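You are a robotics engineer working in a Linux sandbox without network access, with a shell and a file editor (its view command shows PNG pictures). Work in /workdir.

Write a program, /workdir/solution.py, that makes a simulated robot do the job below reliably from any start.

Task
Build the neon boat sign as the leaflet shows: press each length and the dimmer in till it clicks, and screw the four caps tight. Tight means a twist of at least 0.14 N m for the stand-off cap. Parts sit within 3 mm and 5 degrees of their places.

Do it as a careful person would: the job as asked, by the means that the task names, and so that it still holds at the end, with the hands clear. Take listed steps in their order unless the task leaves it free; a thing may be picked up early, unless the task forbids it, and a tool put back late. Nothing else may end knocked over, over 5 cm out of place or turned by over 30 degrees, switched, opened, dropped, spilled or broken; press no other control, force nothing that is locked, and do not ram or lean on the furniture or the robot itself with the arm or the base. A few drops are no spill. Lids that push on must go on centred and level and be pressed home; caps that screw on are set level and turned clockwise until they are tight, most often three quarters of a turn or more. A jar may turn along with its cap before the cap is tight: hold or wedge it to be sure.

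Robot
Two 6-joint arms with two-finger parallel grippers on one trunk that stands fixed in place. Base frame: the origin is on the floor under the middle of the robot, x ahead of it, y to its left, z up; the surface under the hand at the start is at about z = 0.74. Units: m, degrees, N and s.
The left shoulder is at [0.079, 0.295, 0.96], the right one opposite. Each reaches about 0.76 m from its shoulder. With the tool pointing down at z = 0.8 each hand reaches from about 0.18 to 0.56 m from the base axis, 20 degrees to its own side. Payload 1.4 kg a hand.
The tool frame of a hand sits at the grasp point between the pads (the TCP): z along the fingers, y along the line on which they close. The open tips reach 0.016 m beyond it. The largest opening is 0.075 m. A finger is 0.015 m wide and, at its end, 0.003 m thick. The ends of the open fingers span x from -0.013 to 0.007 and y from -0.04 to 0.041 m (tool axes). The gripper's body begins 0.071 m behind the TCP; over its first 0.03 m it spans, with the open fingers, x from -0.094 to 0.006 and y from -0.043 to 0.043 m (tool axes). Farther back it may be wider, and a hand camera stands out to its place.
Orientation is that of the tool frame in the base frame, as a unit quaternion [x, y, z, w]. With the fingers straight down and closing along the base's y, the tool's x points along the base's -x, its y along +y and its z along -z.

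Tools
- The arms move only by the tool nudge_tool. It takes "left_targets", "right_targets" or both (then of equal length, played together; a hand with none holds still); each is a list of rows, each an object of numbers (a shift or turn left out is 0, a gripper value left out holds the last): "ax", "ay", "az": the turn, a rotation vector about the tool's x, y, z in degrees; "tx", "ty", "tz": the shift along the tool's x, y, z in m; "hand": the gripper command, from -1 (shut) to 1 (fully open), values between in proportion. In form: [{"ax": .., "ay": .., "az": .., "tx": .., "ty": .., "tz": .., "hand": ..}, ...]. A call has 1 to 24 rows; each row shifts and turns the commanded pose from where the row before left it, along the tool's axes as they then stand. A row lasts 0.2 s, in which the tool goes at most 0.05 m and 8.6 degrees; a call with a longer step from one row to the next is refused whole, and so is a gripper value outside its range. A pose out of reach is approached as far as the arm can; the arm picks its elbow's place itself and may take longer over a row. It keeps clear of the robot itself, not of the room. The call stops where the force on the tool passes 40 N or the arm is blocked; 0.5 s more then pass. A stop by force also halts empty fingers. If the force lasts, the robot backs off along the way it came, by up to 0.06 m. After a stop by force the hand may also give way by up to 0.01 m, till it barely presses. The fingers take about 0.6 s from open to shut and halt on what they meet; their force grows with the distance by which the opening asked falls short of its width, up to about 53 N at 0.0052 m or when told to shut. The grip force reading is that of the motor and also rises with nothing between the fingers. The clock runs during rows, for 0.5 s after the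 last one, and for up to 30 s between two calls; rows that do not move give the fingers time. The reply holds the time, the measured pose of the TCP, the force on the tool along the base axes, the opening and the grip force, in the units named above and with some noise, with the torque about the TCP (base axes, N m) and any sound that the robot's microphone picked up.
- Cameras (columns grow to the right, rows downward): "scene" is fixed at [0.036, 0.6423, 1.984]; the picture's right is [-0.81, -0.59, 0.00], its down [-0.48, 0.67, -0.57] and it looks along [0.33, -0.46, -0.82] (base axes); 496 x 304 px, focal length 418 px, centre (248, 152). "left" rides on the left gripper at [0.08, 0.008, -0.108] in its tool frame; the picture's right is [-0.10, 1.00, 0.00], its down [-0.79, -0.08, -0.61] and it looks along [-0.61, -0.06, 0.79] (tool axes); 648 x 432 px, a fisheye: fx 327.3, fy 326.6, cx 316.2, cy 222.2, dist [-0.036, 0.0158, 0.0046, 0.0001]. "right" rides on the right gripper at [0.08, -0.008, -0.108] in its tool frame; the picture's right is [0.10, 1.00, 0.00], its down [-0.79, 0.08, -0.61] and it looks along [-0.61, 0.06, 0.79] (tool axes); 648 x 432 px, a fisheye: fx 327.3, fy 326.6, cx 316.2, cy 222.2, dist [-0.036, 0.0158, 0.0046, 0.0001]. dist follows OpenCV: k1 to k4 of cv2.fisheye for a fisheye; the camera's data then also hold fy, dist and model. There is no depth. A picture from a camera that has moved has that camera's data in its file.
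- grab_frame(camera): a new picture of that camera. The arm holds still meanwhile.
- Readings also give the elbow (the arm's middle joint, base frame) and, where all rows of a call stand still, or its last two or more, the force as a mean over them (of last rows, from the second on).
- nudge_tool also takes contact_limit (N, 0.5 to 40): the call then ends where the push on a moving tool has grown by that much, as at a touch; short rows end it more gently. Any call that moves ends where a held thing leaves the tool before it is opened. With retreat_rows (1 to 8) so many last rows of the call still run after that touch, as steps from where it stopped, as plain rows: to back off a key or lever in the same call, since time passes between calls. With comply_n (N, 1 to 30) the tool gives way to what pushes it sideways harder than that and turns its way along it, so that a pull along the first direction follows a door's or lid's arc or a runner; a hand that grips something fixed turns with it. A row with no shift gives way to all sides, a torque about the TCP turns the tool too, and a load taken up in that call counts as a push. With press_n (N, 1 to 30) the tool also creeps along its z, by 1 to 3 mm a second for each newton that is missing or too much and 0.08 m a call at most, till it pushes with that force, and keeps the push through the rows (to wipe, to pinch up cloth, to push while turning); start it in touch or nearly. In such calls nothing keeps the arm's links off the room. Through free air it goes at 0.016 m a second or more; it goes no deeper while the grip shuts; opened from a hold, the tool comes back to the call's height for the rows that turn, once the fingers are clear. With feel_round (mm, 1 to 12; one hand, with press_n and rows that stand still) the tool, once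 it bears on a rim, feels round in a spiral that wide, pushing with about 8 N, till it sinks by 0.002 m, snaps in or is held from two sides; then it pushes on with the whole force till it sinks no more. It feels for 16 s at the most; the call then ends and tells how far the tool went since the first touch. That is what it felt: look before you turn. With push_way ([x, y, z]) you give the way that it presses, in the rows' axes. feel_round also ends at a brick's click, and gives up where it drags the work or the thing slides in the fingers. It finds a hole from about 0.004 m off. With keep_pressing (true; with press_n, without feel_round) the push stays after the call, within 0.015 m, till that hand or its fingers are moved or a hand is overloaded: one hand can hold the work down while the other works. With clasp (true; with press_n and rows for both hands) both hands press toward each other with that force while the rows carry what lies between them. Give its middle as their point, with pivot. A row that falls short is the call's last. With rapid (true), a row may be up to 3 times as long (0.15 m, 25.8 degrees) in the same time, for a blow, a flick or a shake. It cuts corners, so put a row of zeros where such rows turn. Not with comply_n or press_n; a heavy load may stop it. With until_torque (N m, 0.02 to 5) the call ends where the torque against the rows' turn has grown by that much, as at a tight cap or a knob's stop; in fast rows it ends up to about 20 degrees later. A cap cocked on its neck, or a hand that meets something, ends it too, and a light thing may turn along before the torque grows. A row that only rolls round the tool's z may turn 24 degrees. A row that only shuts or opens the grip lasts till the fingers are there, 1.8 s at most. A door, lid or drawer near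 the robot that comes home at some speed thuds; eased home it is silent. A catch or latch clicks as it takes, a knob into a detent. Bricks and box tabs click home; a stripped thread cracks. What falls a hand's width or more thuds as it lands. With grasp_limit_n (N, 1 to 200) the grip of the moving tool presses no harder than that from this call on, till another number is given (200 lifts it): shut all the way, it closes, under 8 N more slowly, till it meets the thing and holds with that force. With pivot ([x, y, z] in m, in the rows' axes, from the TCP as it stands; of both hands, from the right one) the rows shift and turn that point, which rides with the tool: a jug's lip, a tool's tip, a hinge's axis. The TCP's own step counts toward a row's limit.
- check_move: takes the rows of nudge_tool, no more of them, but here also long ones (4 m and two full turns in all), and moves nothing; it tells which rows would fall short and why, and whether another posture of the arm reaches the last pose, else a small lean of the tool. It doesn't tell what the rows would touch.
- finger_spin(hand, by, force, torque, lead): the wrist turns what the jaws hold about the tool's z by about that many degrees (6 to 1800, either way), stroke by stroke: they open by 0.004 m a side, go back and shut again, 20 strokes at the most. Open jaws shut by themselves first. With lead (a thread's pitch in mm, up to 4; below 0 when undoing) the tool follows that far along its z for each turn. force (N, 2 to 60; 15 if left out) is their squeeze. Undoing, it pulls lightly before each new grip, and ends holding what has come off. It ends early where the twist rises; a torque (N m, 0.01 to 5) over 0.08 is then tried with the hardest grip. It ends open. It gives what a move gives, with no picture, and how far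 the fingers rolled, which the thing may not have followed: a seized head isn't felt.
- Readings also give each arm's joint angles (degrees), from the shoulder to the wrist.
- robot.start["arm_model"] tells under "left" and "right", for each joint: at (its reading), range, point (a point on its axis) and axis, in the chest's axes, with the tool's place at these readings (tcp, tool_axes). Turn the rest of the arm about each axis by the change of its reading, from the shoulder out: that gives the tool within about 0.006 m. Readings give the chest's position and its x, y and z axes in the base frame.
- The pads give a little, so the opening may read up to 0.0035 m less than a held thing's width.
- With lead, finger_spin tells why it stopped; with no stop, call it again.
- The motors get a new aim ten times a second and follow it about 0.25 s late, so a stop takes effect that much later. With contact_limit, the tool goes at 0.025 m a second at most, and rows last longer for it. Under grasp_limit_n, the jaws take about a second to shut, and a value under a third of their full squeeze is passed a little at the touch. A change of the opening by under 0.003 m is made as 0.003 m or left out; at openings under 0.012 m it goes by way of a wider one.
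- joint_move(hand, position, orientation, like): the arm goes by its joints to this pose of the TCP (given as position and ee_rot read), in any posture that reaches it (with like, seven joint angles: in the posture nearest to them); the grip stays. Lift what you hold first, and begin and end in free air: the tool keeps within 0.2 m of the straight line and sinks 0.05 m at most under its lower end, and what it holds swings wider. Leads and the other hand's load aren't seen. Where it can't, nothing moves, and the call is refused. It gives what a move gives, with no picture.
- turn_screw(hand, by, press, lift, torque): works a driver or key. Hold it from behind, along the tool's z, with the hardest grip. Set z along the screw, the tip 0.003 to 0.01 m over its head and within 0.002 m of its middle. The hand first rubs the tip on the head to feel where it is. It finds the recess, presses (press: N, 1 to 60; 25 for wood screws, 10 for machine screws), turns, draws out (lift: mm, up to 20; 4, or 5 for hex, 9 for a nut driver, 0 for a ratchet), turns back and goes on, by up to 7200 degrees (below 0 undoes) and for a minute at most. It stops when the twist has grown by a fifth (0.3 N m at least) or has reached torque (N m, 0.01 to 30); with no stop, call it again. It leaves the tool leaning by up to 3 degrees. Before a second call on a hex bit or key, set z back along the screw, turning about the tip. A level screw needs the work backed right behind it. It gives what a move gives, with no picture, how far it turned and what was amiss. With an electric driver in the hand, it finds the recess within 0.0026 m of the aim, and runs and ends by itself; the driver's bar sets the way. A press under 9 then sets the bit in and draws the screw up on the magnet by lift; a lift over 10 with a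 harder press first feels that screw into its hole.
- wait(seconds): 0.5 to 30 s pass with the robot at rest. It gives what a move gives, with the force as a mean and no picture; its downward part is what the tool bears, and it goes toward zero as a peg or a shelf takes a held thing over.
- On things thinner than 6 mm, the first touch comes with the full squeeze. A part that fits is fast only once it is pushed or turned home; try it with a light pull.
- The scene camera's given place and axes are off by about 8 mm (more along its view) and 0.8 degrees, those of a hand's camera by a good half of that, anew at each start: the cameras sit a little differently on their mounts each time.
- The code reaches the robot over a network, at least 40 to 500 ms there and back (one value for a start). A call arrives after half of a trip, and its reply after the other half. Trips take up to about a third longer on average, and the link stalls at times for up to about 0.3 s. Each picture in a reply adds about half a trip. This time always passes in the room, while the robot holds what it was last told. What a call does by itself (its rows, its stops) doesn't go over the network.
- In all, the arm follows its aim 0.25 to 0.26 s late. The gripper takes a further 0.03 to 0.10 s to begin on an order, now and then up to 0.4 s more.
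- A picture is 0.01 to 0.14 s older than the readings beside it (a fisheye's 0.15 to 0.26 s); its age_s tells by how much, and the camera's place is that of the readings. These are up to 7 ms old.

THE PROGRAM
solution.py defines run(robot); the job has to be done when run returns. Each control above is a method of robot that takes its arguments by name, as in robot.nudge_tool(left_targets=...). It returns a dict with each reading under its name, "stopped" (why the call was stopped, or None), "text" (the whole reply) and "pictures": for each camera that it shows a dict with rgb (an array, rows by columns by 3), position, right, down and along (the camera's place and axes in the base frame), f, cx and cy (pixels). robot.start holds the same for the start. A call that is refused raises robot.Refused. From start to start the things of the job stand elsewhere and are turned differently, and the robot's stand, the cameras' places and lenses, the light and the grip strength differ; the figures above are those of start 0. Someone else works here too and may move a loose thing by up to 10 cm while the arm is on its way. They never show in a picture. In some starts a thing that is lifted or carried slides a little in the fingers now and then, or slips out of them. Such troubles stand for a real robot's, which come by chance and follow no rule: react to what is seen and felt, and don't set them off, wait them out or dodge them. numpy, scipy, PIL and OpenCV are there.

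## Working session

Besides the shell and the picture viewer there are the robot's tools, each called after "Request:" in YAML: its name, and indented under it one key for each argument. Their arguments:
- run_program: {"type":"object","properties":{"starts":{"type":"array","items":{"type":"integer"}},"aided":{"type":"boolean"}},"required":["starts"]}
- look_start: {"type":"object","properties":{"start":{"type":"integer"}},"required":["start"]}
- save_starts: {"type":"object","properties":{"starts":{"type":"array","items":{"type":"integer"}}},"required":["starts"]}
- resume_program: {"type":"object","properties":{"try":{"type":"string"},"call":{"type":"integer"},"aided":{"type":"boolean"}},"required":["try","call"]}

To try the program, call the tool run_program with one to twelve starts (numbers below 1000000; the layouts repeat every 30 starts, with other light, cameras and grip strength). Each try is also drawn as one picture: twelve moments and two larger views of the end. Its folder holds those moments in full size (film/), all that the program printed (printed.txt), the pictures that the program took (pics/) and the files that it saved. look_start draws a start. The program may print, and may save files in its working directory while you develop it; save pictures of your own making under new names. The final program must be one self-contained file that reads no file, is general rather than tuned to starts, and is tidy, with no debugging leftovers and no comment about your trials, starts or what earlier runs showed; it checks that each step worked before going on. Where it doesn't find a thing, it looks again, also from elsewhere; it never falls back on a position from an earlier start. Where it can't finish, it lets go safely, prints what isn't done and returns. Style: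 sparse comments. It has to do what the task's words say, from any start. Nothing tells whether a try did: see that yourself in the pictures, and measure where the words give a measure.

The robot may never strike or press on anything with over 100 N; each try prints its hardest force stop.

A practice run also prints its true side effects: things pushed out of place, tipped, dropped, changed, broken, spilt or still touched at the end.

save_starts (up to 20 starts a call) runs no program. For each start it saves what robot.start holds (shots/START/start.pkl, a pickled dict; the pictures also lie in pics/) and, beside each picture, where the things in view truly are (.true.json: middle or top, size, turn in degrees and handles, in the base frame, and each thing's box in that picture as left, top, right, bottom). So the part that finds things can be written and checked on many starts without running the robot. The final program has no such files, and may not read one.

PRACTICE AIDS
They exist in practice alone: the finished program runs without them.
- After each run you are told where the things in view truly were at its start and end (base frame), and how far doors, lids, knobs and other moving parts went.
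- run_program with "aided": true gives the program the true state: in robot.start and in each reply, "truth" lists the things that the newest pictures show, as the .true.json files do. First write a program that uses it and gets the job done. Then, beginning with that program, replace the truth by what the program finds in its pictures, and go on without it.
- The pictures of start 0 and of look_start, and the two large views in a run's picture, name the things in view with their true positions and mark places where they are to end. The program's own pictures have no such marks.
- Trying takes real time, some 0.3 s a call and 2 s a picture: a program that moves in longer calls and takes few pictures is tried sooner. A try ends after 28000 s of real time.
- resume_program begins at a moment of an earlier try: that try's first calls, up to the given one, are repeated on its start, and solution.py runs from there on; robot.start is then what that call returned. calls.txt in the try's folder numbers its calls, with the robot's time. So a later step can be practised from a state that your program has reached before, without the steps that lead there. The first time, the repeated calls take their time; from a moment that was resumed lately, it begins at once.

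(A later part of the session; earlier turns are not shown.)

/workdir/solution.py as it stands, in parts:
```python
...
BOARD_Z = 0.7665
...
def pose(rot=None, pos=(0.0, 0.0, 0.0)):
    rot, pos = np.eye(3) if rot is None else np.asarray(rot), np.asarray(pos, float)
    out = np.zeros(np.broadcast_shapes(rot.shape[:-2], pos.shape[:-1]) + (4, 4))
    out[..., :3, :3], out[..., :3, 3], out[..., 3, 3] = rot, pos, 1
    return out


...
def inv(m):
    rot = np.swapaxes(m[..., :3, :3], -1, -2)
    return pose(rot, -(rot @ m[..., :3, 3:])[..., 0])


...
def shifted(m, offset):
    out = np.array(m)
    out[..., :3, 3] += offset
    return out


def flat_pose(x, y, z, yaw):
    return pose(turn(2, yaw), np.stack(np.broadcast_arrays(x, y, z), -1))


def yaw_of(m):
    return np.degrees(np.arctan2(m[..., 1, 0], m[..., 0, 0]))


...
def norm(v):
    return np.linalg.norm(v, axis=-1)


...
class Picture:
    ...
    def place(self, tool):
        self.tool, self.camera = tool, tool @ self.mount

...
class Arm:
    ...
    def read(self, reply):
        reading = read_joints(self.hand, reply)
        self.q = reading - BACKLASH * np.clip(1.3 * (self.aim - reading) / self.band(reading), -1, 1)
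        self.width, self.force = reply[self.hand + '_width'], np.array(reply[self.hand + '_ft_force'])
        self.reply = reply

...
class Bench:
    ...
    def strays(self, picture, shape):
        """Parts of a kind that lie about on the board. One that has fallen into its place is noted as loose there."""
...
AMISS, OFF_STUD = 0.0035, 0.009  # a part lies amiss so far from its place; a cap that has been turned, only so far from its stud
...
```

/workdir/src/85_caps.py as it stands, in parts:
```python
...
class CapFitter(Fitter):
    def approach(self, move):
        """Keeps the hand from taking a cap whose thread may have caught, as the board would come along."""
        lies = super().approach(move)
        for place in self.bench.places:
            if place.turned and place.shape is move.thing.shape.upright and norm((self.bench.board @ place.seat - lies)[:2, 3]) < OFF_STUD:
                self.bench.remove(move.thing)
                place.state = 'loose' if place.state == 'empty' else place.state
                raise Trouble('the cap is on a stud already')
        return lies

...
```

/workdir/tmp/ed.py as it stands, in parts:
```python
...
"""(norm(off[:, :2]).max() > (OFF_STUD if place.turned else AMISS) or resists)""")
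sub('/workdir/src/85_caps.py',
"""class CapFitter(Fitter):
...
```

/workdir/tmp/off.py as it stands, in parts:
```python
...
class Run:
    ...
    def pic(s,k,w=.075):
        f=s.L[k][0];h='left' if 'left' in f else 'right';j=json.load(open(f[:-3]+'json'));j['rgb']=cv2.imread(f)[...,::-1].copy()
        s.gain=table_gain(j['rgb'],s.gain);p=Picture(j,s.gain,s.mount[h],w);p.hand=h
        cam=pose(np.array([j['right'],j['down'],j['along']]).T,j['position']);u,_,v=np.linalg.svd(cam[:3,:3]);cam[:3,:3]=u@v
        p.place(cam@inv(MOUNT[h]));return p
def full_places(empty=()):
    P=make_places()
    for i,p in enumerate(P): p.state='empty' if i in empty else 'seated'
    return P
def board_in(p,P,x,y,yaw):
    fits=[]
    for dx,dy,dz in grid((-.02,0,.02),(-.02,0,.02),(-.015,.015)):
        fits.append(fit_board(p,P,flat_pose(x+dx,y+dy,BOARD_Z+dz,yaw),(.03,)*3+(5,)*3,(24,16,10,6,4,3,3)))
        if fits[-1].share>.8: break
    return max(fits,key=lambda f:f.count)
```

```bash
cd /workdir && cat src/40_arm.py; grep -n "def strays" -A32 src/50_bench.py
```

```text
# ---------------------------------------------------------------- the arms

# Joint offsets (degrees), then shift and turn of the arm's root and of its flange.
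ERROR_MEAN = np.r_[np.zeros(8), -0.003, 0, -0.014, np.zeros(7)]
ERROR_SPREAD = np.r_[0.4, 0.6, 0.6, 2.5, 2, 0.7, np.array([9, 4, 3]) * MM, np.radians([0.2, 0.5, 0.5]),
                     np.array([8, 5, 7]) * MM, np.radians([0.7, 0.9, 4.5])]
SAG = np.array([0, 0.045, 0.022, 0.254, 0.607, 0])  # degrees per N m
BACKLASH = np.array([0.177, 0.097, 0.035, 0.057, 0.108, 0.066])
STIFFNESS = np.radians([80, 80, 80, 10, 10, 10])  # N m per degree
BIAS = np.array([0, -0.22, 0.05, -0.2, 0.04, 0])  # the middle of a joint's friction, degrees
JITTER = np.array([0.06, 0.14, 0.22, 0.13, 0.08, 0.1])  # how exactly a joint stops after a run
STICK = np.array([0.12, 0.17, 0.5, 0.15, 0.16, 0.1])  # and after a small step
LOW, HIGH = np.array([-100, -70, -68, -84, -78, -113]), np.array([100, 108, 74, 84, 78, 113])
ACROSS = 72  # how far an arm may swing in front of the trunk
SUBSETS, SHOULDER = grid(*[(0, 1)] * 6), np.eye(6)[1]
STEADY_LEAD, BRIEF_LEAD = np.repeat((10, 25), 3), np.repeat((19, 27), 3)  # how far a joint's aim may be ahead of it in a push, degrees
UNHURRIED = (5, 7)  # degrees a row, for the shoulder and the elbow
LIGHT_PUSH, BODY_GAP = 7, 0.012
PUSHES = grid(*[np.linspace(-0.35, 0.35, 15)] * 2, (-1,))
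TOLERANCE = np.array([0.0005, 0.0005, 0.0012])
LOOSE = np.diag(1 / np.r_[0.001, 0.001, 0.001, np.radians([2.5, 2.5, 2])])


def sag(hand, q):
    torque = weight_torque(hand, q)
    return SAG * torque + np.array([0, 0, 0, 0.16, 0, 0]) * np.tanh(torque / 0.1)


def true_tool(hand, errors, sagged):
    root = pose(None, arm_root(hand))
    return root @ twist(errors[6:12]) @ inv(root) @ forward(hand, sagged + errors[:6]) @ twist(errors[12:])


class Arm:
    """One arm: knows its true pose from its calibration, and steers its joints through their friction."""

    def __init__(self, robot, hand, sounds):
        self.robot, self.hand, self.sounds = robot, hand, sounds
        self.errors, self.mount, self.gain = ERROR_MEAN.copy(), MOUNT[hand], np.ones(3)
        self.aim, self.adrift = read_joints(hand, robot.start), True
        self.low, self.high, self.trails = LOW.copy(), HIGH.copy(), np.zeros((2, 6, 3)).tolist()
        (self.low if hand == 'left' else self.high)[0] = -SIDE[hand] * ACROSS
        self.read(robot.start)

    def band(self, q):
        """How far a joint's reading trails its aim."""
        load = abs(weight_torque(self.hand, q))
        return np.array([0.35, 0.06, 1.1, 1.12, 1.03, 0.8]) + load * (0, 0.15, 0, 0, 0, 0)

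    def hear(self, reply):
        self.sounds.extend((sound, self.tool[:3, 3]) for sound in re.findall(r'\b(snap|pop)\b', reply['text']))

    def read(self, reply):
        reading = read_joints(self.hand, reply)
        self.q = reading - BACKLASH * np.clip(1.3 * (self.aim - reading) / self.band(reading), -1, 1)
        self.width, self.force = reply[self.hand + '_width'], np.array(reply[self.hand + '_ft_force'])
        self.reply = reply

    def tool_at(self, q):
        return true_tool(self.hand, self.errors, q + sag(self.hand, q))

    @property
    def tool(self):
        return self.tool_at(self.q)

    def sagged_joints(self, tools):
        root = pose(None, arm_root(self.hand))
        nominal = (root @ inv(twist(self.errors[6:12])) @ inv(root)) @ tools @ inv(twist(self.errors[12:]))
        return inverse(self.hand, nominal) - self.errors[:6]

    def joints(self, tools):
        """Joint angles for true tool poses; NaN for those out of reach."""
        sagged = self.sagged_joints(tools)
        q = sagged - sag(self.hand, sagged - sag(self.hand, sagged))
        q[~np.all((q > self.low) & (q < self.high), -1)] = np.nan
        return q

    def near(self, tool, offset):
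        """The shifted pose, leaned so that the sticky elbow need not turn on the way between the two."""
        q = self.sagged_joints(tool)
        leans = Rotation.from_rotvec(np.outer(np.linspace(-0.06, 0.06, 41), turn(2, np.nan_to_num(q[0]))[:, 1]))
        tools = pose(leans.as_matrix() @ tool[:3, :3], tool[:3, 3] + offset)
        bend = abs(self.joints(tools)[:, 2] - self.joints(tool)[2])
        return shifted(tool, offset) if np.isnan(bend).all() else tools[np.nanargmin(bend)]

    def send(self, aims, opening=None, opening_row=0, **options):
        """Plays joint aims as rows. A call that is cut short raises Trouble."""
        if self.adrift:
            self.jump(self.aim)
        rows, last = [], self.aim
        for aim in aims:
            for count in range(int((abs(aim - last)[1:3] / UNHURRIED).max()) + 1, 200):
                poses = forward(self.hand, np.linspace(last, aim, count + 1))
                steps = untwist(inv(poses[:-1]) @ poses[1:])
                if norm(steps[:, :3]).max() < 0.048 and norm(steps[:, 3:]).max() < np.radians(8.4):
                    break
            rows += [dict(zip(('tx', 'ty', 'tz', 'ax', 'ay', 'az'), map(float, (*s[:3], *np.degrees(s[3:]))))) for s in steps]
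            last = aim
        for row, width in zip(rows[opening_row:], () if opening is None else np.atleast_1d(opening)):
            row['hand'] = float(np.clip(2 * width / WIDE_OPEN - 1, -1, 1))
        self.aim = last
        for first in range(0, len(rows), 24):
            try:
                reply = self.robot.nudge_tool(**{self.hand + '_targets': rows[first:first + 24]}, **options)
            except self.robot.Refused as refusal:
                reply = dict(self.reply, stopped=str(refusal), text='')
            self.hear(reply)
            if reply['stopped'] or 'out of reach' in reply['text']:
                self.aim, self.adrift = read_joints(self.hand, reply), True
                self.read(reply)
                raise Trouble(reply['stopped'] or 'a pose is out of reach')
        self.read(reply)

    def jump(self, q):
        """Moves by an absolute command, which also makes the aim known again."""
        tool, side = forward(self.hand, q), SIDE[self.hand]
        like = [-side * q[0], q[1], 0, q[2] + 90, q[3], side * q[4] + 90, -side * q[5]]
        self.adrift = False
        try:
            reply = self.robot.joint_move(hand=self.hand, position=tool[:3, 3].tolist(), like=[float(a) for a in like],
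                                          orientation=Rotation.from_matrix(tool[:3, :3]).as_quat().tolist())
        except self.robot.Refused:
            return
        self.aim = q
        self.hear(reply)
        self.read(reply)

    def lead(self, q, way):
        """The aim, less the angle, at which joints that turn this way come to rest."""
        back, forth = np.array([[np.median(seen[-25:]) for seen in side] for side in self.trails])
        return BIAS + way * (self.band(q) + BACKLASH) + (1 - way) / 2 * back + (1 + way) / 2 * forth

    def learn_friction(self, step):
        trail = self.aim - self.q - BIAS - np.sign(step) * (self.band(self.q) + BACKLASH)
        for j in np.flatnonzero((abs(step) > 1.2) & (abs(trail) < 0.8)):
            self.trails[int(step[j] > 0)][j].append(trail[j])

    def glide(self, path, opening=None, **options):
        """Follows joint poses, each joint led by its friction, and slows down at the end."""
        if not len(path) or np.isnan(path).any():
            raise Trouble('a pose is out of reach')
        aims, last, lead = [], self.q, self.aim - self.q
        for q in path:
            lead = np.where(abs(q - last) > 0.3, self.lead(q, np.sign(q - last)), lead)
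            aims.append(q + lead)
            last, step = q, q - last
        longest = max(abs(step).max(), 0.1)
        ending = [aims[-1] - step * rest / longest for rest in (5, 2, 0.6, 0, 0) if rest < longest]
        self.send(aims[:-1] + ending, opening, **options)
        if abs(self.q - last).max() > 1.5:
            log('  UNSETTLED',self.q-last) #dbg
            self.send([self.aim] * 3)
        self.learn_friction(step)
        self.adrift = abs(self.q - last).max() > 2.5
        if self.adrift: log('  ADRIFT',self.q-last) #dbg

    def miss(self, tool, q=None):
        now = self.tool_at(self.q if q is None else q)
        return np.r_[tool[:3, 3] - now[:3, 3], Rotation.from_matrix(tool[:3, :3] @ now[:3, :3].T).as_rotvec()]

    def step_to(self, tool, weights):
        """A joint move to a nearby pose, leaving still those joints whose jitter would do more harm than good."""
        def solve(parts, miss):
            return np.linalg.solve(np.swapaxes(parts, -1, -2) @ parts + np.eye(6) * 0.01, (miss @ parts)[..., None])[..., 0]

        jac, miss = weights @ np.radians(jacobian(self.hand, self.q)), weights @ self.miss(tool)
        steps = solve(jac * SUBSETS[:, None], miss)
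        jitter = np.where(abs(steps) > 1.2, JITTER, STICK) * SUBSETS * norm(jac.T)
        best = (norm(steps @ jac.T - miss) ** 2 + norm(jitter) ** 2).argmin()
        step = steps[best] + solve(jac * SUBSETS[best], weights @ self.miss(tool, self.q + steps[best]))
        return step * SUBSETS[best]

    def creep(self, step):
        """A short, slow move: takes up the slack in the joints that have to turn, then turns them together."""
        if not np.all((self.q + step > self.low - 2) & (self.q + step < self.high + 2)):
            raise Trouble('a pose is out of reach')
        way, middle = np.sign(step), self.lead(self.q, 0)
        start = self.q + np.where(way == 0, middle + 0.85 * (self.aim - self.q - middle), self.lead(self.q, way))
        start = np.where((way * (self.aim - start) > 0) & (abs(step) < 0.5), self.aim, start)
        aims = np.linspace(start, start + step, int(abs(step).max() / 1.2) + 2)
        self.send([*aims[int(abs(start - self.aim).max() < 0.6):], aims[-1]])
        self.learn_friction(step)

    def ease(self, tool, weights=LOOSE):
        self.creep(self.step_to(tool, weights))

    def settle(self, tool, weights=LOOSE, within=1.8, tries=4):
        """Creeps up on a nearby pose, till the weighted miss is small enough."""
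        for _ in range(tries):
            if abs(weights @ self.miss(tool)).max() < within or not self.step_to(tool, weights).any():
                break
            self.ease(tool, weights)

    def nod(self, q, depth):
        """The turn of the shoulder alone that lowers the tool so far: the one move that keeps to its line."""
        return SHOULDER * np.degrees(depth / -jacobian(self.hand, q)[2, 1])

    def raised(self, tool, height):
        q = self.joints(tool)
        if np.isnan(q).any():
            raise Trouble('a pose is out of reach')
        return self.tool_at(q - self.nod(q, height))

    def sink_to(self, tool, beyond):
        self.creep(self.nod(self.q, beyond - self.miss(tool)[2]))

    def aiming_weights(self, points):
        """Weighs a miss by what it does to these points, and hardly at all along the way that the shoulder lowers them."""
        levers = np.asarray(points) - self.tool[:3, 3]
        shifts = [np.c_[np.eye(3), np.cross(np.eye(3), lever).T] / TOLERANCE[:, None] for lever in levers]
        weights = np.concatenate(shifts + [np.eye(6)[3:] / np.radians(2)])
        way = unit(weights @ jacobian(self.hand, self.q)[:, 1])
        return weights - 0.7 * np.outer(way, way @ weights)

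    def pushes(self, q, point, force, most, slants=PUSHES):
        """The joints' leads for pushes of various slants, and costs for slant, for a strained wrist and for force not to be had."""
        leads, q = force * slants @ jacobian(self.hand, q, point)[..., :3, :] / STIFFNESS, q[..., None, :]
        free = np.minimum(np.where(leads > 0, self.high - q, q - self.low) + 4, most)
        share = (free / abs(leads).clip(1e-9)).min(-1).clip(0, 1)
        room, left = off_body(self.hand, q), off_body(self.hand, q + leads * share[..., None])
        share *= np.where(left < np.minimum(room, BODY_GAP), (room - BODY_GAP).clip(0) / (room - left).clip(1e-9), 1)
        leads *= share[..., None]
        return leads, ((1 - share) * force / 3) ** 2 + (norm(slants[:, :2]) / 0.15) ** 2 + (abs(leads[..., 3:]).max(-1) / 12) ** 2

    def steady_force(self, point):
        """The hardest push that the shoulder can keep up."""
        return STEADY_LEAD[1] * STIFFNESS[1] / abs(jacobian(self.hand, self.q, point)[2, 1])

    def push(self, point, force):
        """Bears down on what the hand touches, briefly if it cannot keep that up, and eases off to a light push."""
        brief = force > self.steady_force(point)
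        leads, cost = self.pushes(self.q, point, force, BRIEF_LEAD if brief else STEADY_LEAD)
        lead = leads[cost.argmin()]
        ramp = np.linspace(self.aim, self.q + lead, 2 if brief else int(abs(lead).sum() / 7) + 3)[1:]
        q0=self.q #dbg
        self.send([*ramp, *[ramp[-1]] * (1 if brief else 3), self.q + lead * LIGHT_PUSH / force])
        log('    push %.0f cost %.1f slant'%(force,cost.min()),PUSHES[cost.argmin(),:2],'F',self.force,'lead',lead,'moved',(self.tool-self.tool_at(q0))[:3,3]*1000,'w %.1f'%(self.width*1000),[s for s,_ in self.sounds]) #dbg

    def grip(self, opening, **options):
        """Moves the fingers; before they open, it takes the strain off the joints."""
        try:
            self.send([self.q + self.lead(self.q, 0)] * 2 if opening else [self.aim], opening, -1, **options)
        except Trouble:
            self.send([self.aim], opening, **options)

    def look(self):
        reply = self.robot.grab_frame(camera=self.hand)
        self.hear(reply)
        shot = reply['pictures'][self.hand]
        self.gain = table_gain(shot['rgb'], self.gain)
        picture = Picture(shot, self.gain, self.mount, self.width)
        picture.q, picture.hand = self.q, self.hand
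        picture.place(self.tool)
        return picture


class Calibration:
    """Finds the arms' errors and the board's place from pictures of the board."""

    def __init__(self, arms):
        self.arms, self.views, self.board = arms, [], flat_pose(0.45, 0, BOARD_Z, 90)

    def add(self, picture, fit):
        if not self.views:
            self.board = flat_pose(*fit.pose[:2, 3], BOARD_Z, yaw_of(fit.pose))
        floor = np.diag(np.r_[[0.0003] * 3, np.radians([0.07] * 3)] ** 2)
        weight = np.linalg.cholesky(np.linalg.inv(np.linalg.inv(fit.information + np.eye(6) * 10) + floor)).T
        self.views.append([picture.hand, picture.q + sag(picture.hand, picture.q), inv(fit.pose) @ picture.camera, weight])
        self.solve(3 if len(self.views) < 20 else 1)

    def move_board(self, seen):
        board = flat_pose(*seen[:2, 3], BOARD_Z, yaw_of(seen))
        for view in self.views:
            view[2] = inv(board) @ self.board @ view[2]
        self.board = board

    def solve(self, rounds):
        groups = {hand: [np.array(c) for c in zip(*(v[1:] for v in self.views if v[0] == hand))] for hand in self.arms}

        def misses(hand, errors, board):
            q, cameras, weights = groups[hand]
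            seen = cameras @ inv(self.arms[hand].mount)
            modelled = inv(flat_pose(*board[:2], BOARD_Z, board[2])) @ true_tool(hand, errors, q)
            spin = Rotation.from_matrix(modelled[:, :3, :3] @ np.swapaxes(seen[:, :3, :3], 1, 2)).as_rotvec()
            return (weights @ np.c_[modelled[:, :3, 3] - seen[:, :3, 3], spin][..., None])[..., 0]

        spread = np.r_[ERROR_SPREAD, ERROR_SPREAD, 0.1, 0.1, 20]
        for _ in range(rounds):
            x = np.concatenate([arm.errors for arm in self.arms.values()] + [self.board[:2, 3], [yaw_of(self.board)]])
            normal, gradient = np.eye(39), (x - np.r_[ERROR_MEAN, ERROR_MEAN, x[36:]]) / spread
            for number, hand in enumerate(self.arms):
                if not groups[hand]:
                    continue
                own = np.r_[18 * number:18 * number + 18, 36:39]
                values = np.array([misses(hand, v[:18], v[18:]) for v in x[own] + np.r_[[np.zeros(21)], np.diag(spread[own]) * 1e-4]])
                trust = np.repeat(1 / (1 + norm(values[0]) ** 2 / 100), 6)
                jac = (values[1:] - values[0]).reshape(21, -1) / 1e-4
                normal[np.ix_(own, own)] += (jac * trust) @ jac.T
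                gradient[own] += (jac * trust) @ values[0].ravel()
            x -= np.linalg.solve(normal, gradient) * spread
            for number, arm in enumerate(self.arms.values()):
                arm.errors = x[18 * number:18 * number + 18]
            self.board = flat_pose(*x[36:38], BOARD_Z, x[38])
152:    def strays(self, picture, shape):
153-        """Parts of a kind that lie about on the board. One that has fallen into its place is noted as loose there."""
154-        def share_over(thing, place):
155-            line = apply(inv(board.pose @ place.seat) @ thing.pose, thing.shape.line)
156-            return np.mean(norm((line[:, None] - place.shape.line)[..., :2]).min(1) < (0.005 if place.state == 'empty' else 0.009))
157-
158-        board = fit_board(picture, self.places, self.board, (0.004,) * 3 + (1,) * 3, (8, 5, 3, 3))
159-        if board.share < 0.45:  # fitted parts would pass for strays
160-            return []
161-        filled = [p for p in self.places if p.state != 'empty' and tint(p.shape) == tint(shape)]
162-        picture.clear = covered(picture, [(board.pose @ p.seat, p.shape) for p in filled])
163-        found = find_parts(picture, [*filter(None, (shape, shape.on_rim))], self.off_board(self.cells) > 0.03, STRAY_Z)
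164-        found = [t for t in found if self.off_board(t.pose[:3, 3]) < 0.005 and all(share_over(t, p) < 0.5 for p in filled)]
165-        for thing, place in itertools.product(found, self.places):
166-            if place.state == 'empty' and place.shape is thing.shape and thing in found and share_over(thing, place) == 1:
167-                place.state = 'loose'
168-                found.remove(thing)
169-        return found
170-
171-    def clutter(self):
172-        """Heights for what is neither table nor part: small things are low, large ones may be tall."""
173-        unknown = np.uint8(~self.open & ~self.near_things(0.02) & (self.off_board(self.cells) > 0.035))
174-        unknown &= cv2.dilate(np.uint8(self.pale & ~self.open), disc(10))
175-        large = cv2.dilate(cv2.morphologyEx(unknown, cv2.MORPH_OPEN, disc(8)), disc(8)) & unknown & (self.cells[..., 0] > 0.55)
176-        return np.float32(TABLE_Z + 0.02 * cv2.morphologyEx(unknown, cv2.MORPH_OPEN, disc(1)) + 0.25 * large)
177-
178-    def free_spots(self, shape, thing=None):
179-        """Poses on the table with room around the part, and a cost for those with little."""
180-        free = (self.bare | self.near_things(0.006)) & ~self.near_things(0.003, thing) & (self.off_board(self.cells) > 0)
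181-        room = cv2.distanceTransform(cv2.morphologyEx(np.uint8(free), cv2.MORPH_CLOSE, disc(1)), cv2.DIST_L2, 3) * CELL
182-        cells = np.argwhere(room[::8, ::8] > 0.02)[:, ::-1] * 8
183-        yaws = [0] if shape.name == 'cap' else np.arange(0, 360, 30)
184-        at, yaw = np.repeat(cells * CELL - TABLE_HALF, len(yaws), 0), np.tile(yaws, len(cells))
```

```bash
cd /workdir && nproc && ls -ld --time-style=full-iso runs/035* runs/036* runs/034* | head -60; ls runs/035*101* | head; ls -l --time-style=full-iso runs/035*101*/pics | sed -n '2,3p;$p'
```

```text
2
drwxr-xr-x 4 agent agent 4096 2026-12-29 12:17:36.679057689 +0000 runs/034_start72
drwxr-xr-x 4 agent agent 4096 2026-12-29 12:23:03.119043029 +0000 runs/034_start73
drwxr-xr-x 4 agent agent 4096 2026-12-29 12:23:34.503041619 +0000 runs/034_start74
drwxr-xr-x 4 agent agent 4096 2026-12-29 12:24:09.435040050 +0000 runs/034_start75
drwxr-xr-x 4 agent agent 4096 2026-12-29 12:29:57.979024398 +0000 runs/034_start76
drwxr-xr-x 4 agent agent 4096 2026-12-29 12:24:15.923039759 +0000 runs/034_start77
drwxr-xr-x 4 agent agent 4096 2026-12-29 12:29:14.247026362 +0000 runs/034_start78
drwxr-xr-x 4 agent agent 4096 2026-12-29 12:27:57.267029819 +0000 runs/034_start79
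drwxr-xr-x 4 agent agent 4096 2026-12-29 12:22:35.835044254 +0000 runs/034_start80
drwxr-xr-x 4 agent agent 4096 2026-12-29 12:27:11.043031895 +0000 runs/034_start81
drwxr-xr-x 4 agent agent 4096 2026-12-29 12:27:12.651031822 +0000 runs/034_start82
drwxr-xr-x 4 agent agent 4096 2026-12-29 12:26:33.107033598 +0000 runs/034_start83
drwxr-xr-x 4 agent agent 4096 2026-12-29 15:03:38.682610306 +0000 runs/035_start100
drwxr-xr-x 4 agent agent 4096 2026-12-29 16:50:06.454323438 +0000 runs/035_start101
drwxr-xr-x 4 agent agent 4096 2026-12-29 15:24:18.626554622 +0000 runs/035_start102
drwxr-xr-x 4 agent agent 4096 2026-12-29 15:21:07.114563222 +0000 runs/035_start103
drwxr-xr-x 4 agent agent 4096 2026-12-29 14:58:36.238623889 +0000 runs/035_start104
drwxr-xr-x 4 agent agent 4096 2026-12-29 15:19:30.882567544 +0000 runs/035_start105
drwxr-xr-x 4 agent agent 4096 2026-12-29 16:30:44.694375612 +0000 runs/035_start106
drwxr-xr-x 4 agent agent 4096 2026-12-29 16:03:18.002449563 +0000 runs/035_start107
drwxr-xr-x 4 agent agent 4096 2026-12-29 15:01:51.754615108 +0000 runs/035_start108
drwxr-xr-x 4 agent agent 4096 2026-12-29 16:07:02.146439497 +0000 runs/035_start109
drwxr-xr-x 4 agent agent 4096 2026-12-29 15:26:36.066548449 +0000 runs/035_start110
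drwxr-xr-x 4 agent agent 4096 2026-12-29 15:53:25.502476171 +0000 runs/035_start111
drwxr-xr-x 4 agent agent 4096 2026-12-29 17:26:30.334225363 +0000 runs/036_start101
drwxr-xr-x 4 agent agent 4096 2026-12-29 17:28:49.022219135 +0000 runs/036_start108
drwxr-xr-x 4 agent agent 4096 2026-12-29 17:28:40.446219520 +0000 runs/036_start110
drwxr-xr-x 4 agent agent 4096 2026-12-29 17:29:24.930217522 +0000 runs/036_start32
drwxr-xr-x 4 agent agent 4096 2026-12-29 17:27:58.922221384 +0000 runs/036_start33
drwxr-xr-x 4 agent agent 4096 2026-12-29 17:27:24.046222951 +0000 runs/036_start36
drwxr-xr-x 4 agent agent 4096 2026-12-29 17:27:50.490221763 +0000 runs/036_start40
drwxr-xr-x 4 agent agent 4096 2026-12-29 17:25:55.642226921 +0000 runs/036_start42
drwxr-xr-x 4 agent agent 4096 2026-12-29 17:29:30.866217255 +0000 runs/036_start48
drwxr-xr-x 4 agent agent 4096 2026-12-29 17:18:04.370248085 +0000 runs/036_start51
drwxr-xr-x 4 agent agent 4096 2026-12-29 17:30:27.346214719 +0000 runs/036_start53
drwxr-xr-x 4 agent agent 4096 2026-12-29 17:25:05.158229188 +0000 runs/036_start55
calls.txt
film
film.png
pics
printed.txt
solution.py
-rw-r--r-- 1 agent agent    273 1970-01-01 00:00:00.000000000 +0000 000_left.json
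-rw-r--r-- 1 agent agent 362932 1970-01-01 00:00:00.000000000 +0000 000_left.png
-rw-r--r-- 1 agent agent 376991 1970-01-01 00:00:00.000000000 +0000 997_right.png
```

```bash
cd /workdir && sed -n 1,152p src/50_bench.py
```

```text
# ---------------------------------------------------------------- the bench: what lies where, and where there is room


def hand_points():
    """Points along a finger's edges, and points on the rest of the hand."""
    front, back = FINGER_RINGS[:3, 1], FINGER_RINGS[:3, 2]
    rails = [*FINGER_RINGS[:3].swapaxes(0, 1), (2 * front + back) / 3, (front + 2 * back) / 3]
    edges = np.concatenate([resample(rail[i:i + 2], step) for rail in rails for i, step in ((0, 0.003), (1, 0.007))])
    body = [grid(np.linspace(-0.094, 0.008, 7), np.linspace(-0.045, 0.045, 6), (-0.071, -0.105)),
            grid(np.linspace(-0.052, 0.008, 4), (-0.04, 0.04), (-0.05,)),
            grid((-0.085, -0.005), (-0.04, 0.04), (-0.14, -0.2)),
            grid((0.03, 0.05), (-0.01, 0.01), (-0.11,))]
    return edges, np.concatenate(body)


FINGER_POINTS, BODY_POINTS = hand_points()
CAMERA_POINTS = grid((-0.015, 0.015), (-0.015, 0.015), (-0.026, 0.002))
KNOB = turn(2, np.arange(0, 360, 30)) @ (0.009, 0, 0.022)


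def fingers(opening):
    return np.concatenate([finger(FINGER_POINTS, side, opening) for side in (1, -1)])


@functools.cache
def fixtures(place):
    """Footprints, in the part's frame, of the clips, stops or stud at a place."""
    shape = place.shape
    if shape.name == 'cap':
        return [grid((-0.003, 0.003), (-0.003, 0.003), (0,))]
    line, along = shape.line, tangents(shape.line)
    spots = [(line[0] - 0.002 * along[0], along[0], 0.001, 0.004), (line[-1] + 0.002 * along[-1], along[-1], 0.001, 0.004)]
    for clip in place.clips:
        way = along[norm(line[:, :2] - clip).argmin()]
        spots += [(np.r_[clip, 0] + side * (shape.width / 2 + 0.0018) * np.cross(UP, way), way, 0.004, 0.0012) for side in (1, -1)]
    return [at + grid((-long, long), (-wide, wide)) @ np.array([way, np.cross(UP, way)]) for at, way, long, wide in spots]


class Relief:
    """The heights of all that stands on the table, a millimetre to the cell."""

    def __init__(self, bench, without=None):
        self.fine = cv2.resize(bench.clutter(), None, fx=3, fy=3, interpolation=cv2.INTER_NEAREST)
        layers = [(BOARD_Z, self.cells(apply(bench.board, grid(*np.outer(BOARD_HALF, (-1, 1)), (0,)))))]
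        solids = [(t.pose, t.shape) for t in bench.things if t is not without]
        for place in bench.places:
            seat = bench.board @ place.seat
            layers += [(BOARD_Z + CLIP_HEIGHT, outline) for outline in self.cells(apply(seat, fixtures(place)))]
            solids += [(seat, place.shape)] * (place.state != 'empty')
        for frame, shape in solids:
            rings = apply(frame, shape.rings)
            top, cells = rings[..., 2].max(), self.cells(rings)
            layers += [(top, pair) for pair in np.concatenate([cells[:-1], cells[1:]], 1)]
            if shape.name == 'dimmer':
                layers.append((apply(frame, KNOB)[:, 2].max(), self.cells(apply(frame, KNOB))))
        for top, outline in sorted(layers, key=lambda layer: layer[0]):
            cv2.fillConvexPoly(self.fine, cv2.convexHull(outline), float(top))
        self.fine = cv2.dilate(self.fine, np.ones((3, 3), np.uint8))
        self.coarse = cv2.dilate(self.fine, np.ones((19, 19), np.uint8))

    def cells(self, points):
        cells = np.rint((points[..., :2] - (TABLE[:2, 3] - TABLE_HALF)) / MM + 1).astype(np.int32)
        return np.clip(cells, 0, np.array(self.fine.shape[::-1], np.int32) - 1)

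    def room_below(self, layer, points):
        cells = self.cells(points)
        return (points[..., 2] - layer[cells[..., 1], cells[..., 0]]).min(-1)

    def clearance(self, arm, tools, opening):
        """How far the hand could sink from each pose; negative where it would touch something."""
        if tools.ndim > 2 and len(tools) > 400:
            return np.concatenate([self.clearance(arm, some, opening) for some in np.array_split(tools, len(tools) // 200)])
        body = apply(tools, np.r_[BODY_POINTS, apply(arm.mount, CAMERA_POINTS)])
        tips = apply(tools, fingers(opening))
        return np.minimum(self.room_below(self.fine, tips), self.room_below(self.coarse, body) - 0.005)


class Bench:
    def __init__(self, calibration):
        self.calibration, self.places, self.things = calibration, make_places(), []
        self.cells = apply(TABLE, plane_points(TABLE_HALF, CELL))
        self.bare, self.open, self.pale = (np.zeros(self.cells.shape[:2], bool) for _ in range(3))

    @property
    def board(self):
        return self.calibration.board

    def off_board(self, points):
        return (abs(apply(inv(self.board), points)[..., :2]) - BOARD_HALF).max(-1)

    def hidden(self, eyes, thing):
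        """The share of a part on the table that the board hides from each eye."""
        points = apply(thing.pose, thing.shape.points[::11])
        rays = eyes[:, None] - points
        crossings = points + rays * ((BOARD_Z - points[:, 2]) / rays[..., 2].clip(0.01))[..., None]
        return (self.off_board(crossings) < 0.005).mean(1) * (not is_raised(thing.pose))

    def past_board(self, picture, thing):
        """The picture, less the board if that may hide some of the part."""
        rest = copy.copy(picture)
        if self.hidden(picture.camera[None, :3, 3], thing).any():
            rim = picture.pixels(self.board, board_rim()[0]).astype(np.int32)
            rest.clear = cv2.fillConvexPoly(picture.clear.copy(), cv2.convexHull(rim), 0)
        return rest

    def is_on_table(self, points):
        cells = np.rint((points[..., :2] - TABLE[:2, 3] + TABLE_HALF) / CELL).astype(int)
        table = (self.bare | self.near_things(0.015)) & (self.off_board(self.cells) > 0)
        return table[cells[..., 1].clip(0, len(table) - 1), cells[..., 0].clip(0, table.shape[1] - 1)].mean() > 0.95

    def near(self, things, radius):
        near = np.zeros(self.bare.shape, np.uint8)
        for thing in things:
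            line = np.rint((apply(inv(TABLE) @ thing.pose, thing.shape.line)[:, :2] + TABLE_HALF) / CELL).astype(np.int32)
            cv2.polylines(near, [np.r_[line, line[-1:]]], False, 1, int((2 * radius + thing.shape.width) / CELL))
        return near > 0

    def near_things(self, radius, without=None):
        return self.near([thing for thing in self.things if thing is not without], radius)

    def remove(self, thing):
        self.bare = self.bare | self.near_things(0.008) & ~self.near_things(0.008, thing)
        self.open = self.open | self.near_things(0.02) & ~self.near_things(0.02, thing)
        self.things = [t for t in self.things if t is not thing]

    def without(self, thing):
        bench = copy.copy(self)
        bench.remove(thing)
        return bench

    def forget(self, thing):
        self.bare &= ~self.near([thing], 0.003)
        self.things.remove(thing)

    def note(self, picture, stray=None):
        """Takes in what a picture shows of the table and of the parts on it, and of a stray part on the board."""
        at, clear = top_view(picture, 0)
        bare, floor, pale = (sample(picture.mask(colour), at) * clear > 0.9 for colour in ('table', 'floor', 'grey'))
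        self.bare, self.open, self.pale = self.bare | bare, self.open | bare | floor, self.pale | pale
        for thing in [t for t in self.things if is_gone(picture, t)]:
            self.remove(thing)
        kinds = list({p.shape: 0 for p in self.places}) + ([stray.on_rim] if stray and stray.on_rim else [])
        found = find_parts(picture, kinds, self.off_board(self.cells) < 0.003)
        if stray and not any(t.shape.upright is stray and self.off_board(t.pose[:3, 3]) < 0.04 for t in found):
            found += self.strays(picture, stray)
        for new in found:
            same = [t for t in self.things if apart(t, new) < 0.011]
            if all(new.distance < t.distance + 0.03 for t in same):
                new.misfits, new.carries = [place for t in same for place in t.misfits], sum(t.carries for t in same)
                self.things = [t for t in self.things if t not in same] + [new]

    def strays(self, picture, shape):
```

```bash
cd /workdir && grep -n "^def fit_board" -A32 src/30_vision.py; grep -n "^class Fit" -A75 src/30_vision.py; cat tmp/off.py; cat tmp/t1.py
```

```text
249:def fit_board(picture, places, guess, spreads, reaches, held=(), start=None):
250-    lines, along = printed_lines(places)
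251-    rim, outward = board_rim()
252-    solids = [(p.seat, p.shape) for p in places if p.state == 'seated' and p.shape.width < 0.013]
253-    solids += [(p.seat, STUD) for p in places if p.state == 'empty' and p.shape.name == 'cap']
254-    cores = np.concatenate([apply(seat, shape.core) for seat, shape in solids] + [np.zeros((0, 3))])
255-    clear = covered(picture, held)
256-    bare = covered(picture, [*held, *[(guess @ p.seat, p.shape) for p in places if p.state != 'empty']])
257-
258-    def measure(frame, reach):
259-        to_camera = inv(picture.camera) @ frame
260-        eye = inv(to_camera)[:3, 3]
261-        across = unit(np.cross(along, lines - eye))
262-        widths = 0.003 * abs(np.sum(across * np.cross(UP, along), 1))
263-        yield lines, across, *measure_lines(picture, to_camera, lines, across, reach, widths, bare), np.full(len(lines), 2.0)
264-        far = np.sum((eye - rim) * outward, 1) < 0
265-        across = unit(np.cross(np.cross(UP, outward), eye - rim))[far]
266-        offset, size, found, visible = measure_edges(picture, to_camera, rim[far], across, reach, 1 - picture.mask('table'), bare)
267-        yield rim[far], across, offset, size, found, visible & (eye[2] > 0.3 * norm(eye - rim[far])), np.full(far.sum(), 0.4)
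268-        for seat, shape in solids:
269-            points, across, offset, size, found, visible, trust = shape_edges(picture, frame @ seat, shape, reach, clear)
270-            points, across = apply(seat, points), across @ seat[:3, :3].T
271-            free, mirrored = in_view(eye, points + 0.0015 * across, cores), across[:, 2] < -0.5
272-            yield points, across, offset, size, found & free, visible & free & ~mirrored, trust * (1.0 if shape is STUD else 0.4)
273-
274-    return Fit(measure, guess, spreads, reaches, apply(inv(guess), picture.tool[:3, 3]), start)
275-
276-
277-def best_match(image, anchors, patterns, weights):
278-    """Lays each pattern of weighted points (in cells) at each anchor; gives the best score and anchor of each."""
279-    flat = np.array([1, image.shape[1]])
280-    anchors, patterns = np.rint(anchors).astype(int), np.rint(patterns).astype(int)
281-    scores = np.array([image.take((anchors @ flat)[:, None] + p, mode='clip') @ np.float32(weights) for p in patterns @ flat])
140:class Fit:
141-    """Refines a pose on measured edges. The guess is trusted as far as the spreads (m, degrees, or a covariance) about
142-    the pivot say. Glare may move all edges outward alike, by about the swell (px)."""
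143-
144-    def __init__(self, measure, guess, spreads, reaches, pivot=(0, 0, 0), start=None, swell=0.001):
145-        prior = np.eye(7) / swell ** 2
146-        prior[:6, :6] = np.linalg.inv(spreads if np.ndim(spreads) == 2 else variances(spreads))
147-        about = pose(None, pivot)
148-        self.pose = guess if start is None else start
149-        for reach in reaches:
150-            points, across, offset, size, found, visible, trust = (np.concatenate(c) for c in zip(*measure(self.pose, reach)))
151-            jac = (np.c_[across, np.cross(points - pivot, across), size] / size[:, None])[found]
152-            away, step = np.r_[untwist(inv(guess @ about) @ self.pose @ about), 0], np.zeros(7)
153-            for scale in (reach, reach / 2, reach / 4, reach / 4):
154-                weight = trust[found] / (1 + ((offset[found] - jac @ step) / scale) ** 2) ** 2
155-                information = jac.T @ (jac * weight[:, None])
156-                step = np.linalg.solve(information + prior, jac.T @ (weight * offset[found]) - prior @ away)
157-            self.pose = self.pose @ about @ twist(step[:6]) @ inv(about)
158-        miss = np.full(len(offset), 9.0)
159-        miss[found] = abs(offset[found] - jac @ step)
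160-        self.count, self.visible = int((miss < 1.2).sum()), int((visible | found).sum())
161-        self.share = self.count / max(self.visible, 1)
162-        self.misfit = np.mean(np.minimum(miss[visible | found], 2) ** 2) if self.visible else 4.0
163-        self.information, self.covariance = information[:6, :6], np.linalg.inv(information + prior)[:6, :6]
164-        self.swell=step[6] #dbg
165-        self.surprise = (away + step) @ prior @ (away + step)
166-
167-
168-def outline_in(picture, frame, shape):
169-    eye = apply(inv(frame), picture.camera[:3, 3])
170-    if shape.name in TOPS and not is_raised(frame):  # its sides take on the table's colour, so only its top stands out
171-        rim, along = TOPS[shape.name]
172-        return rim, unit(np.cross(along, eye - rim)), np.select([rim[:, 0] < -0.0245, rim[:, 0] > 0.0245], [1, 2])
173-    return shape.outline(eye)
174-
175-
176-def shape_edges(picture, frame, shape, reach, clear=None):
177-    to_camera = inv(picture.camera) @ frame
178-    points, across, _ = outline_in(picture, frame, shape)
179-    clear = picture.clear if clear is None else clear
180-    colour, shade = (shape.colour, 0.45) if is_raised(frame) else ('lit' if shape.name == 'dimmer' else shape.colour, 0.7)
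181-    found = measure_edges(picture, to_camera, points, across, reach, picture.mask(colour, shade), clear)
182-    return points, across, *found, np.ones(len(points))
183-
184-
185-def fit_shape(pictures, shape, guess, spreads, reaches, pivot=(0, 0, 0), start=None):
186-    return Fit(lambda frame, reach: [shape_edges(p, frame, shape, reach) for p in pictures],
187-               guess, spreads, reaches, pivot, start, 0.5)
188-
189-
190-def fit_mount(hand, pictures):
191-    """Finds the camera's true place on the hand from the outline of the fingers."""
192-    def outline(picture):
193-        points, across = [], []
194-        for corners, side in zip(FINGER_CORNERS, (SIDE[hand], -SIDE[hand])):
195-            c = finger(corners, side, picture.opening)
196-            for a, b, count, ends in ((0, 1, 2, 0.3), (1, 2, 7, 0.1), (2, 3, 10, 0.12), (5, 4, 14, 0.08)):
197-                at = c[a] + np.linspace(ends, 1 - ends, count)[:, None] * (c[b] - c[a])
198-                points.append(at)
199-                across.append(side * unit(np.cross(c[b] - c[a], at - eye)))
200-        return np.concatenate(points), np.concatenate(across)
201-
202-    def backdrop(picture):
203-        return picture.mask('table') + picture.mask('floor') * (picture.hsv[..., 2] > 80)
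204-
205-    def measure(to_camera, reach):
206-        for p, (points, across) in zip(pictures, outlines):
207-            found = measure_edges(p, to_camera, points, across, reach, 1 - backdrop(p), np.ones_like(p.clear))
208-            yield points, across, *found, np.ones(len(points))
209-
210-    eye, nominal = MOUNT[hand][:3, 3], inv(MOUNT[hand])
211-    outlines = [outline(p) for p in pictures]
212-    sideways = np.arange(-10.5, 11, 1.5)
213-    shifts, score = grid(sideways, sideways, np.arange(-24, 25, 3)) @ nominal[:3, :3] * MM, 0
214-    for p, (points, across) in zip(pictures, outlines):
215-        outer, inner = (sample(backdrop(p), p.project(apply(nominal, points + side * across + shifts[:, None])))
import sys;sys.path.insert(0,'/workdir/tmp')
exec(open('/workdir/dev/load.py').read())
from sheet import listing
log=lambda *a:None;S6=np.r_[1000,1000,1000,57.3,57.3,57.3]
class Run:
    def __init__(s,d):
        s.L={int(f.split('/')[-1].split('_')[0]):(f,n,t) for f,n,t in listing(d)};s.mount=dict(MOUNT);s.gain=np.ones(3)
        for h in SIDE:
            ps=[s.pic(k) for k in s.L if h in s.L[k][0].split('/')[-1]][:6] if 0 else [s.pic(k) for k in [k for k in s.L if h in s.L[k][0].split('/')[-1]][:6]]
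            m=fit_mount(h,ps);s.mount[h]=m if m is not None else MOUNT[h]
    def pic(s,k,w=.075):
        f=s.L[k][0];h='left' if 'left' in f else 'right';j=json.load(open(f[:-3]+'json'));j['rgb']=cv2.imread(f)[...,::-1].copy()
        s.gain=table_gain(j['rgb'],s.gain);p=Picture(j,s.gain,s.mount[h],w);p.hand=h
        cam=pose(np.array([j['right'],j['down'],j['along']]).T,j['position']);u,_,v=np.linalg.svd(cam[:3,:3]);cam[:3,:3]=u@v
        p.place(cam@inv(MOUNT[h]));return p
def full_places(empty=()):
    P=make_places()
    for i,p in enumerate(P): p.state='empty' if i in empty else 'seated'
    return P
def board_in(p,P,x,y,yaw):
    fits=[]
    for dx,dy,dz in grid((-.02,0,.02),(-.02,0,.02),(-.015,.015)):
        fits.append(fit_board(p,P,flat_pose(x+dx,y+dy,BOARD_Z+dz,yaw),(.03,)*3+(5,)*3,(24,16,10,6,4,3,3)))
        if fits[-1].share>.8: break
    return max(fits,key=lambda f:f.count)
exec(open('/workdir/tmp/off.py').read())
R=Run('runs/035_start101');P=full_places();cap=[p for p in P if p.shape.name=='cap'];place=[p for p in cap if p.seat[0,3]<0 and p.seat[1,3]>0][0];ims=[]
for k in (1551,1566,1582,1601,1607,1623,1651,1658,1664):
    p=R.pic(k);b=board_in(p,P,.532,.013,-93);seat=b.pose@place.seat
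    fits=[fit_shape([p],place.shape,shifted(seat,.003*UP),(.005,.005,.003,8,8,6),r) for r in (WIDE[2:],WIDE)];fit=min(fits,key=lambda f:f.misfit)
    print(k,'board',b.count,'%.2f'%b.share,'sd',np.sqrt(np.diag(b.covariance))[:3]*1000,'cap %.2f'%fit.share,(inv(seat)@fit.pose)[:3,3]*1000,'tilt %.0f'%angle_between(fit.pose[:3,2],seat[:3,2]),'slant %.0f'%angle_between(p.camera[:3,3]-seat[:3,3],UP))
for k in (1741,1743,1755,1765,1776,1789,1791,1795):
    p=R.pic(k);b=board_in(p,P,.45,.07,-66)
    class C: board=b.pose
    T=pose(None,(0,0,0));fix=flat_pose(*b.pose[:2,3],BOARD_Z,yaw_of(b.pose));p.place(fix@inv(b.pose)@p.tool)
    out=[]
    for d in (0,.004,.008,.012,.016,.03):
        q=copy.copy(p);C.board=shifted(fix,(d,d/2,0));B=Bench(C);B.places=P;shape=place.shape
        out.append([(t.shape.name,(apply(inv(fix),t.pose[:3,3])*1000).round().tolist()) for t in B.strays(q,shape)])
    print(k,'board',b.count,'%.2f'%b.share,out)
```

```bash
cd /workdir && export PYTHONPATH=/workdir && python3 - <<'E'
from dev.sub import sub
sub('/workdir/src/85_caps.py','''        for place in self.bench.places:
            if place.turned and place.shape is move.thing.shape.upright and norm((self.bench.board @ place.seat - lies)[:2, 3]) < OFF_STUD:
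''','''        for place in (place for place in self.bench.places if place.turned and place.shape is move.thing.shape.upright):
            if norm((self.bench.board @ place.seat - lies)[:2, 3]) < OFF_STUD:
''')
E
python3 dev/build.py; awk 'length>135 {print FILENAME": "FNR": "length}' solution.py; grep -n "turned" src/20_shapes.py; cat runs/035_start109/printed.txt; cat runs/035_start101/printed.txt | head -60
cat > tmp/t2.py <<'E'
exec(open('/workdir/tmp/off.py').read())
R=Run('runs/035_start101');P=full_places()
for k in (1741,1755,1776,1791):
    p=R.pic(k);b=board_in(p,P,.45,.07,-66)
    fix=flat_pose(*b.pose[:2,3],BOARD_Z,yaw_of(b.pose));p.place(fix@inv(b.pose)@p.tool)
    class C: board=shifted(fix,(.002,-.001,0))
    out=[]
    for i in range(len(P)):
        if P[i].shape.name=='cap': continue
        Q=full_places((i,));B=Bench(C);B.places=Q
        f=B.strays(copy.copy(p),Q[i].shape)
        out.append((Q[i].shape.name,Q[i].state,len(f)))
    print(k,'%.2f'%b.share,out,flush=True)
E
OMP_NUM_THREADS=1 timeout 200 python3 tmp/t2.py
```

```text
2615 lines
105:    cap.upturned = copy.copy(cap)
136:        self.turned, self.tries = 0, 0
Setback: the horizon does not lie where it was seen
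Setback: the horizon does not lie where it was seen
Setback: stopped in row 6 (right hand): the held thing left the tool; the commanded pose is now the measured one
Setback: the dimmer does not lie in its place
Setback: the cap does not go onto its stud
Setback: the cap has moved
Setback: the cap does not lie where it was seen
Setback: the fingers do not get round the cap
The sign is built.
Setback: the deck line rests on another side than expected
Setback: the mainsail does not click
Setback: the mainsail does not click
Setback: the mainsail does not click
Setback: the mainsail does not click
Setback: the mainsail does not click
Setback: the mainsail does not lie in its place
Setback: the fingers have missed the mainsail
Setback: the fingers do not get round the mainsail
Setback: the fingers do not get round the mainsail
Setback: the horizon does not go into its place
Setback: the cap has moved
Setback: a pose is out of reach
Setback: the cap does not sit on its stud
Setback: the cap does not sit on its stud
Setback: the cap does not sit on its stud
Setback: the cap does not sit on its stud
Setback: the cap does not sit on its stud
Setback: the cap does not sit on its stud
Setback: the cap does not sit on its stud
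Setback: the cap does not sit on its stud
Setback: the cap does not sit on its stud
Setback: the cap does not sit on its stud
Setback: the cap does not sit on its stud
Setback: the cap does not lie in its place
Setback: a pose is out of reach
Setback: a pose is out of reach
Setback: a pose is out of reach
Setback: something is in the way of the cap
Setback: the fingers do not get round the standing cap
Setback: the fingers have missed the standing cap
Setback: the standing cap has moved
Setback: the standing cap has moved
Setback: the fingers have missed the standing cap
Setback: a pose is out of reach
Setback: the standing cap does not lie where it was seen
Setback: the standing cap does not lie where it was seen
Setback: the standing cap does not lie where it was seen
Setback: the standing cap does not lie where it was seen
Setback: the standing cap does not lie where it was seen
Setback: the standing cap has moved
Setback: the cap does not lie where it was seen
Setback: the cap does not lie where it was seen
Setback: the standing cap has moved
Setback: the standing cap has moved
Setback: the standing cap has moved
Setback: the fingers have missed the standing cap
Setback: the standing cap does not lie where it was seen
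Setback: the fingers do not get round the standing cap
Setback: the standing cap has moved
Setback: the fingers have missed the standing cap
Setback: the standing cap has moved
Setback: the standing cap has moved
Setback: the standing cap has moved
Setback: the fingers have missed the standing cap
Setback: the fingers have missed the standing cap
Setback: the standing cap does not lie where it was seen
Not done: capTraceback (most recent call last):
  File "/workdir/tmp/t2.py", line 1, in <module>
    exec(open('/workdir/tmp/off.py').read())
    ~~~~^^^^^^^^^^^^^^^^^^^^^^^^^^^^^^^^^^^^
  File "<string>", line 2, in <module>
  File "<string>", line 3, in <module>
  File "/workdir/src/10_geom.py", line 8, in <module>
    import cv2
ModuleNotFoundError: No module named 'cv2'
```

```bash
cd /workdir && (OMP_NUM_THREADS=1 timeout 500 python3 dev/mock.py 5 > tmp/mock5.txt 2>&1 &) ; OMP_NUM_THREADS=1 timeout 280 python3 tmp/t2.py
```

```text
1741 0.88 [('wave', 'empty', 0), ('wave', 'empty', 0), ('hull', 'loose', 0), ('deck line', 'loose', 0), ('mast', 'empty', 1), ('pennant', 'empty', 0), ('jib', 'loose', 0), ('mainsail', 'loose', 0), ('horizon', 'loose', 0), ('sun', 'loose', 0), ('long gleam', 'empty', 1), ('short gleam', 'empty', 0), ('gull', 'empty', 1), ('gull', 'empty', 0), ('dimmer', 'loose', 0)]
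1755 0.91 [('wave', 'loose', 0), ('wave', 'loose', 0), ('hull', 'loose', 0), ('deck line', 'loose', 0), ('mast', 'loose', 0), ('pennant', 'empty', 1), ('jib', 'loose', 0), ('mainsail', 'loose', 0), ('horizon', 'loose', 0), ('sun', 'loose', 0), ('long gleam', 'empty', 1), ('short gleam', 'empty', 1), ('gull', 'empty', 0), ('gull', 'empty', 1), ('dimmer', 'empty', 0)]
1776 0.91 [('wave', 'loose', 0), ('wave', 'loose', 0), ('hull', 'loose', 0), ('deck line', 'empty', 1), ('mast', 'loose', 0), ('pennant', 'empty', 1), ('jib', 'loose', 0), ('mainsail', 'loose', 0), ('horizon', 'empty', 1), ('sun', 'loose', 0), ('long gleam', 'loose', 0), ('short gleam', 'loose', 0), ('gull', 'empty', 0), ('gull', 'empty', 1), ('dimmer', 'empty', 0)]
1791 0.88 [('wave', 'empty', 0), ('wave', 'empty', 0), ('hull', 'loose', 0), ('deck line', 'loose', 0), ('mast', 'empty', 1), ('pennant', 'empty', 0), ('jib', 'loose', 0), ('mainsail', 'loose', 0), ('horizon', 'loose', 0), ('sun', 'loose', 0), ('long gleam', 'empty', 1), ('short gleam', 'empty', 0), ('gull', 'empty', 1), ('gull', 'empty', 0), ('dimmer', 'empty', 0)]
```

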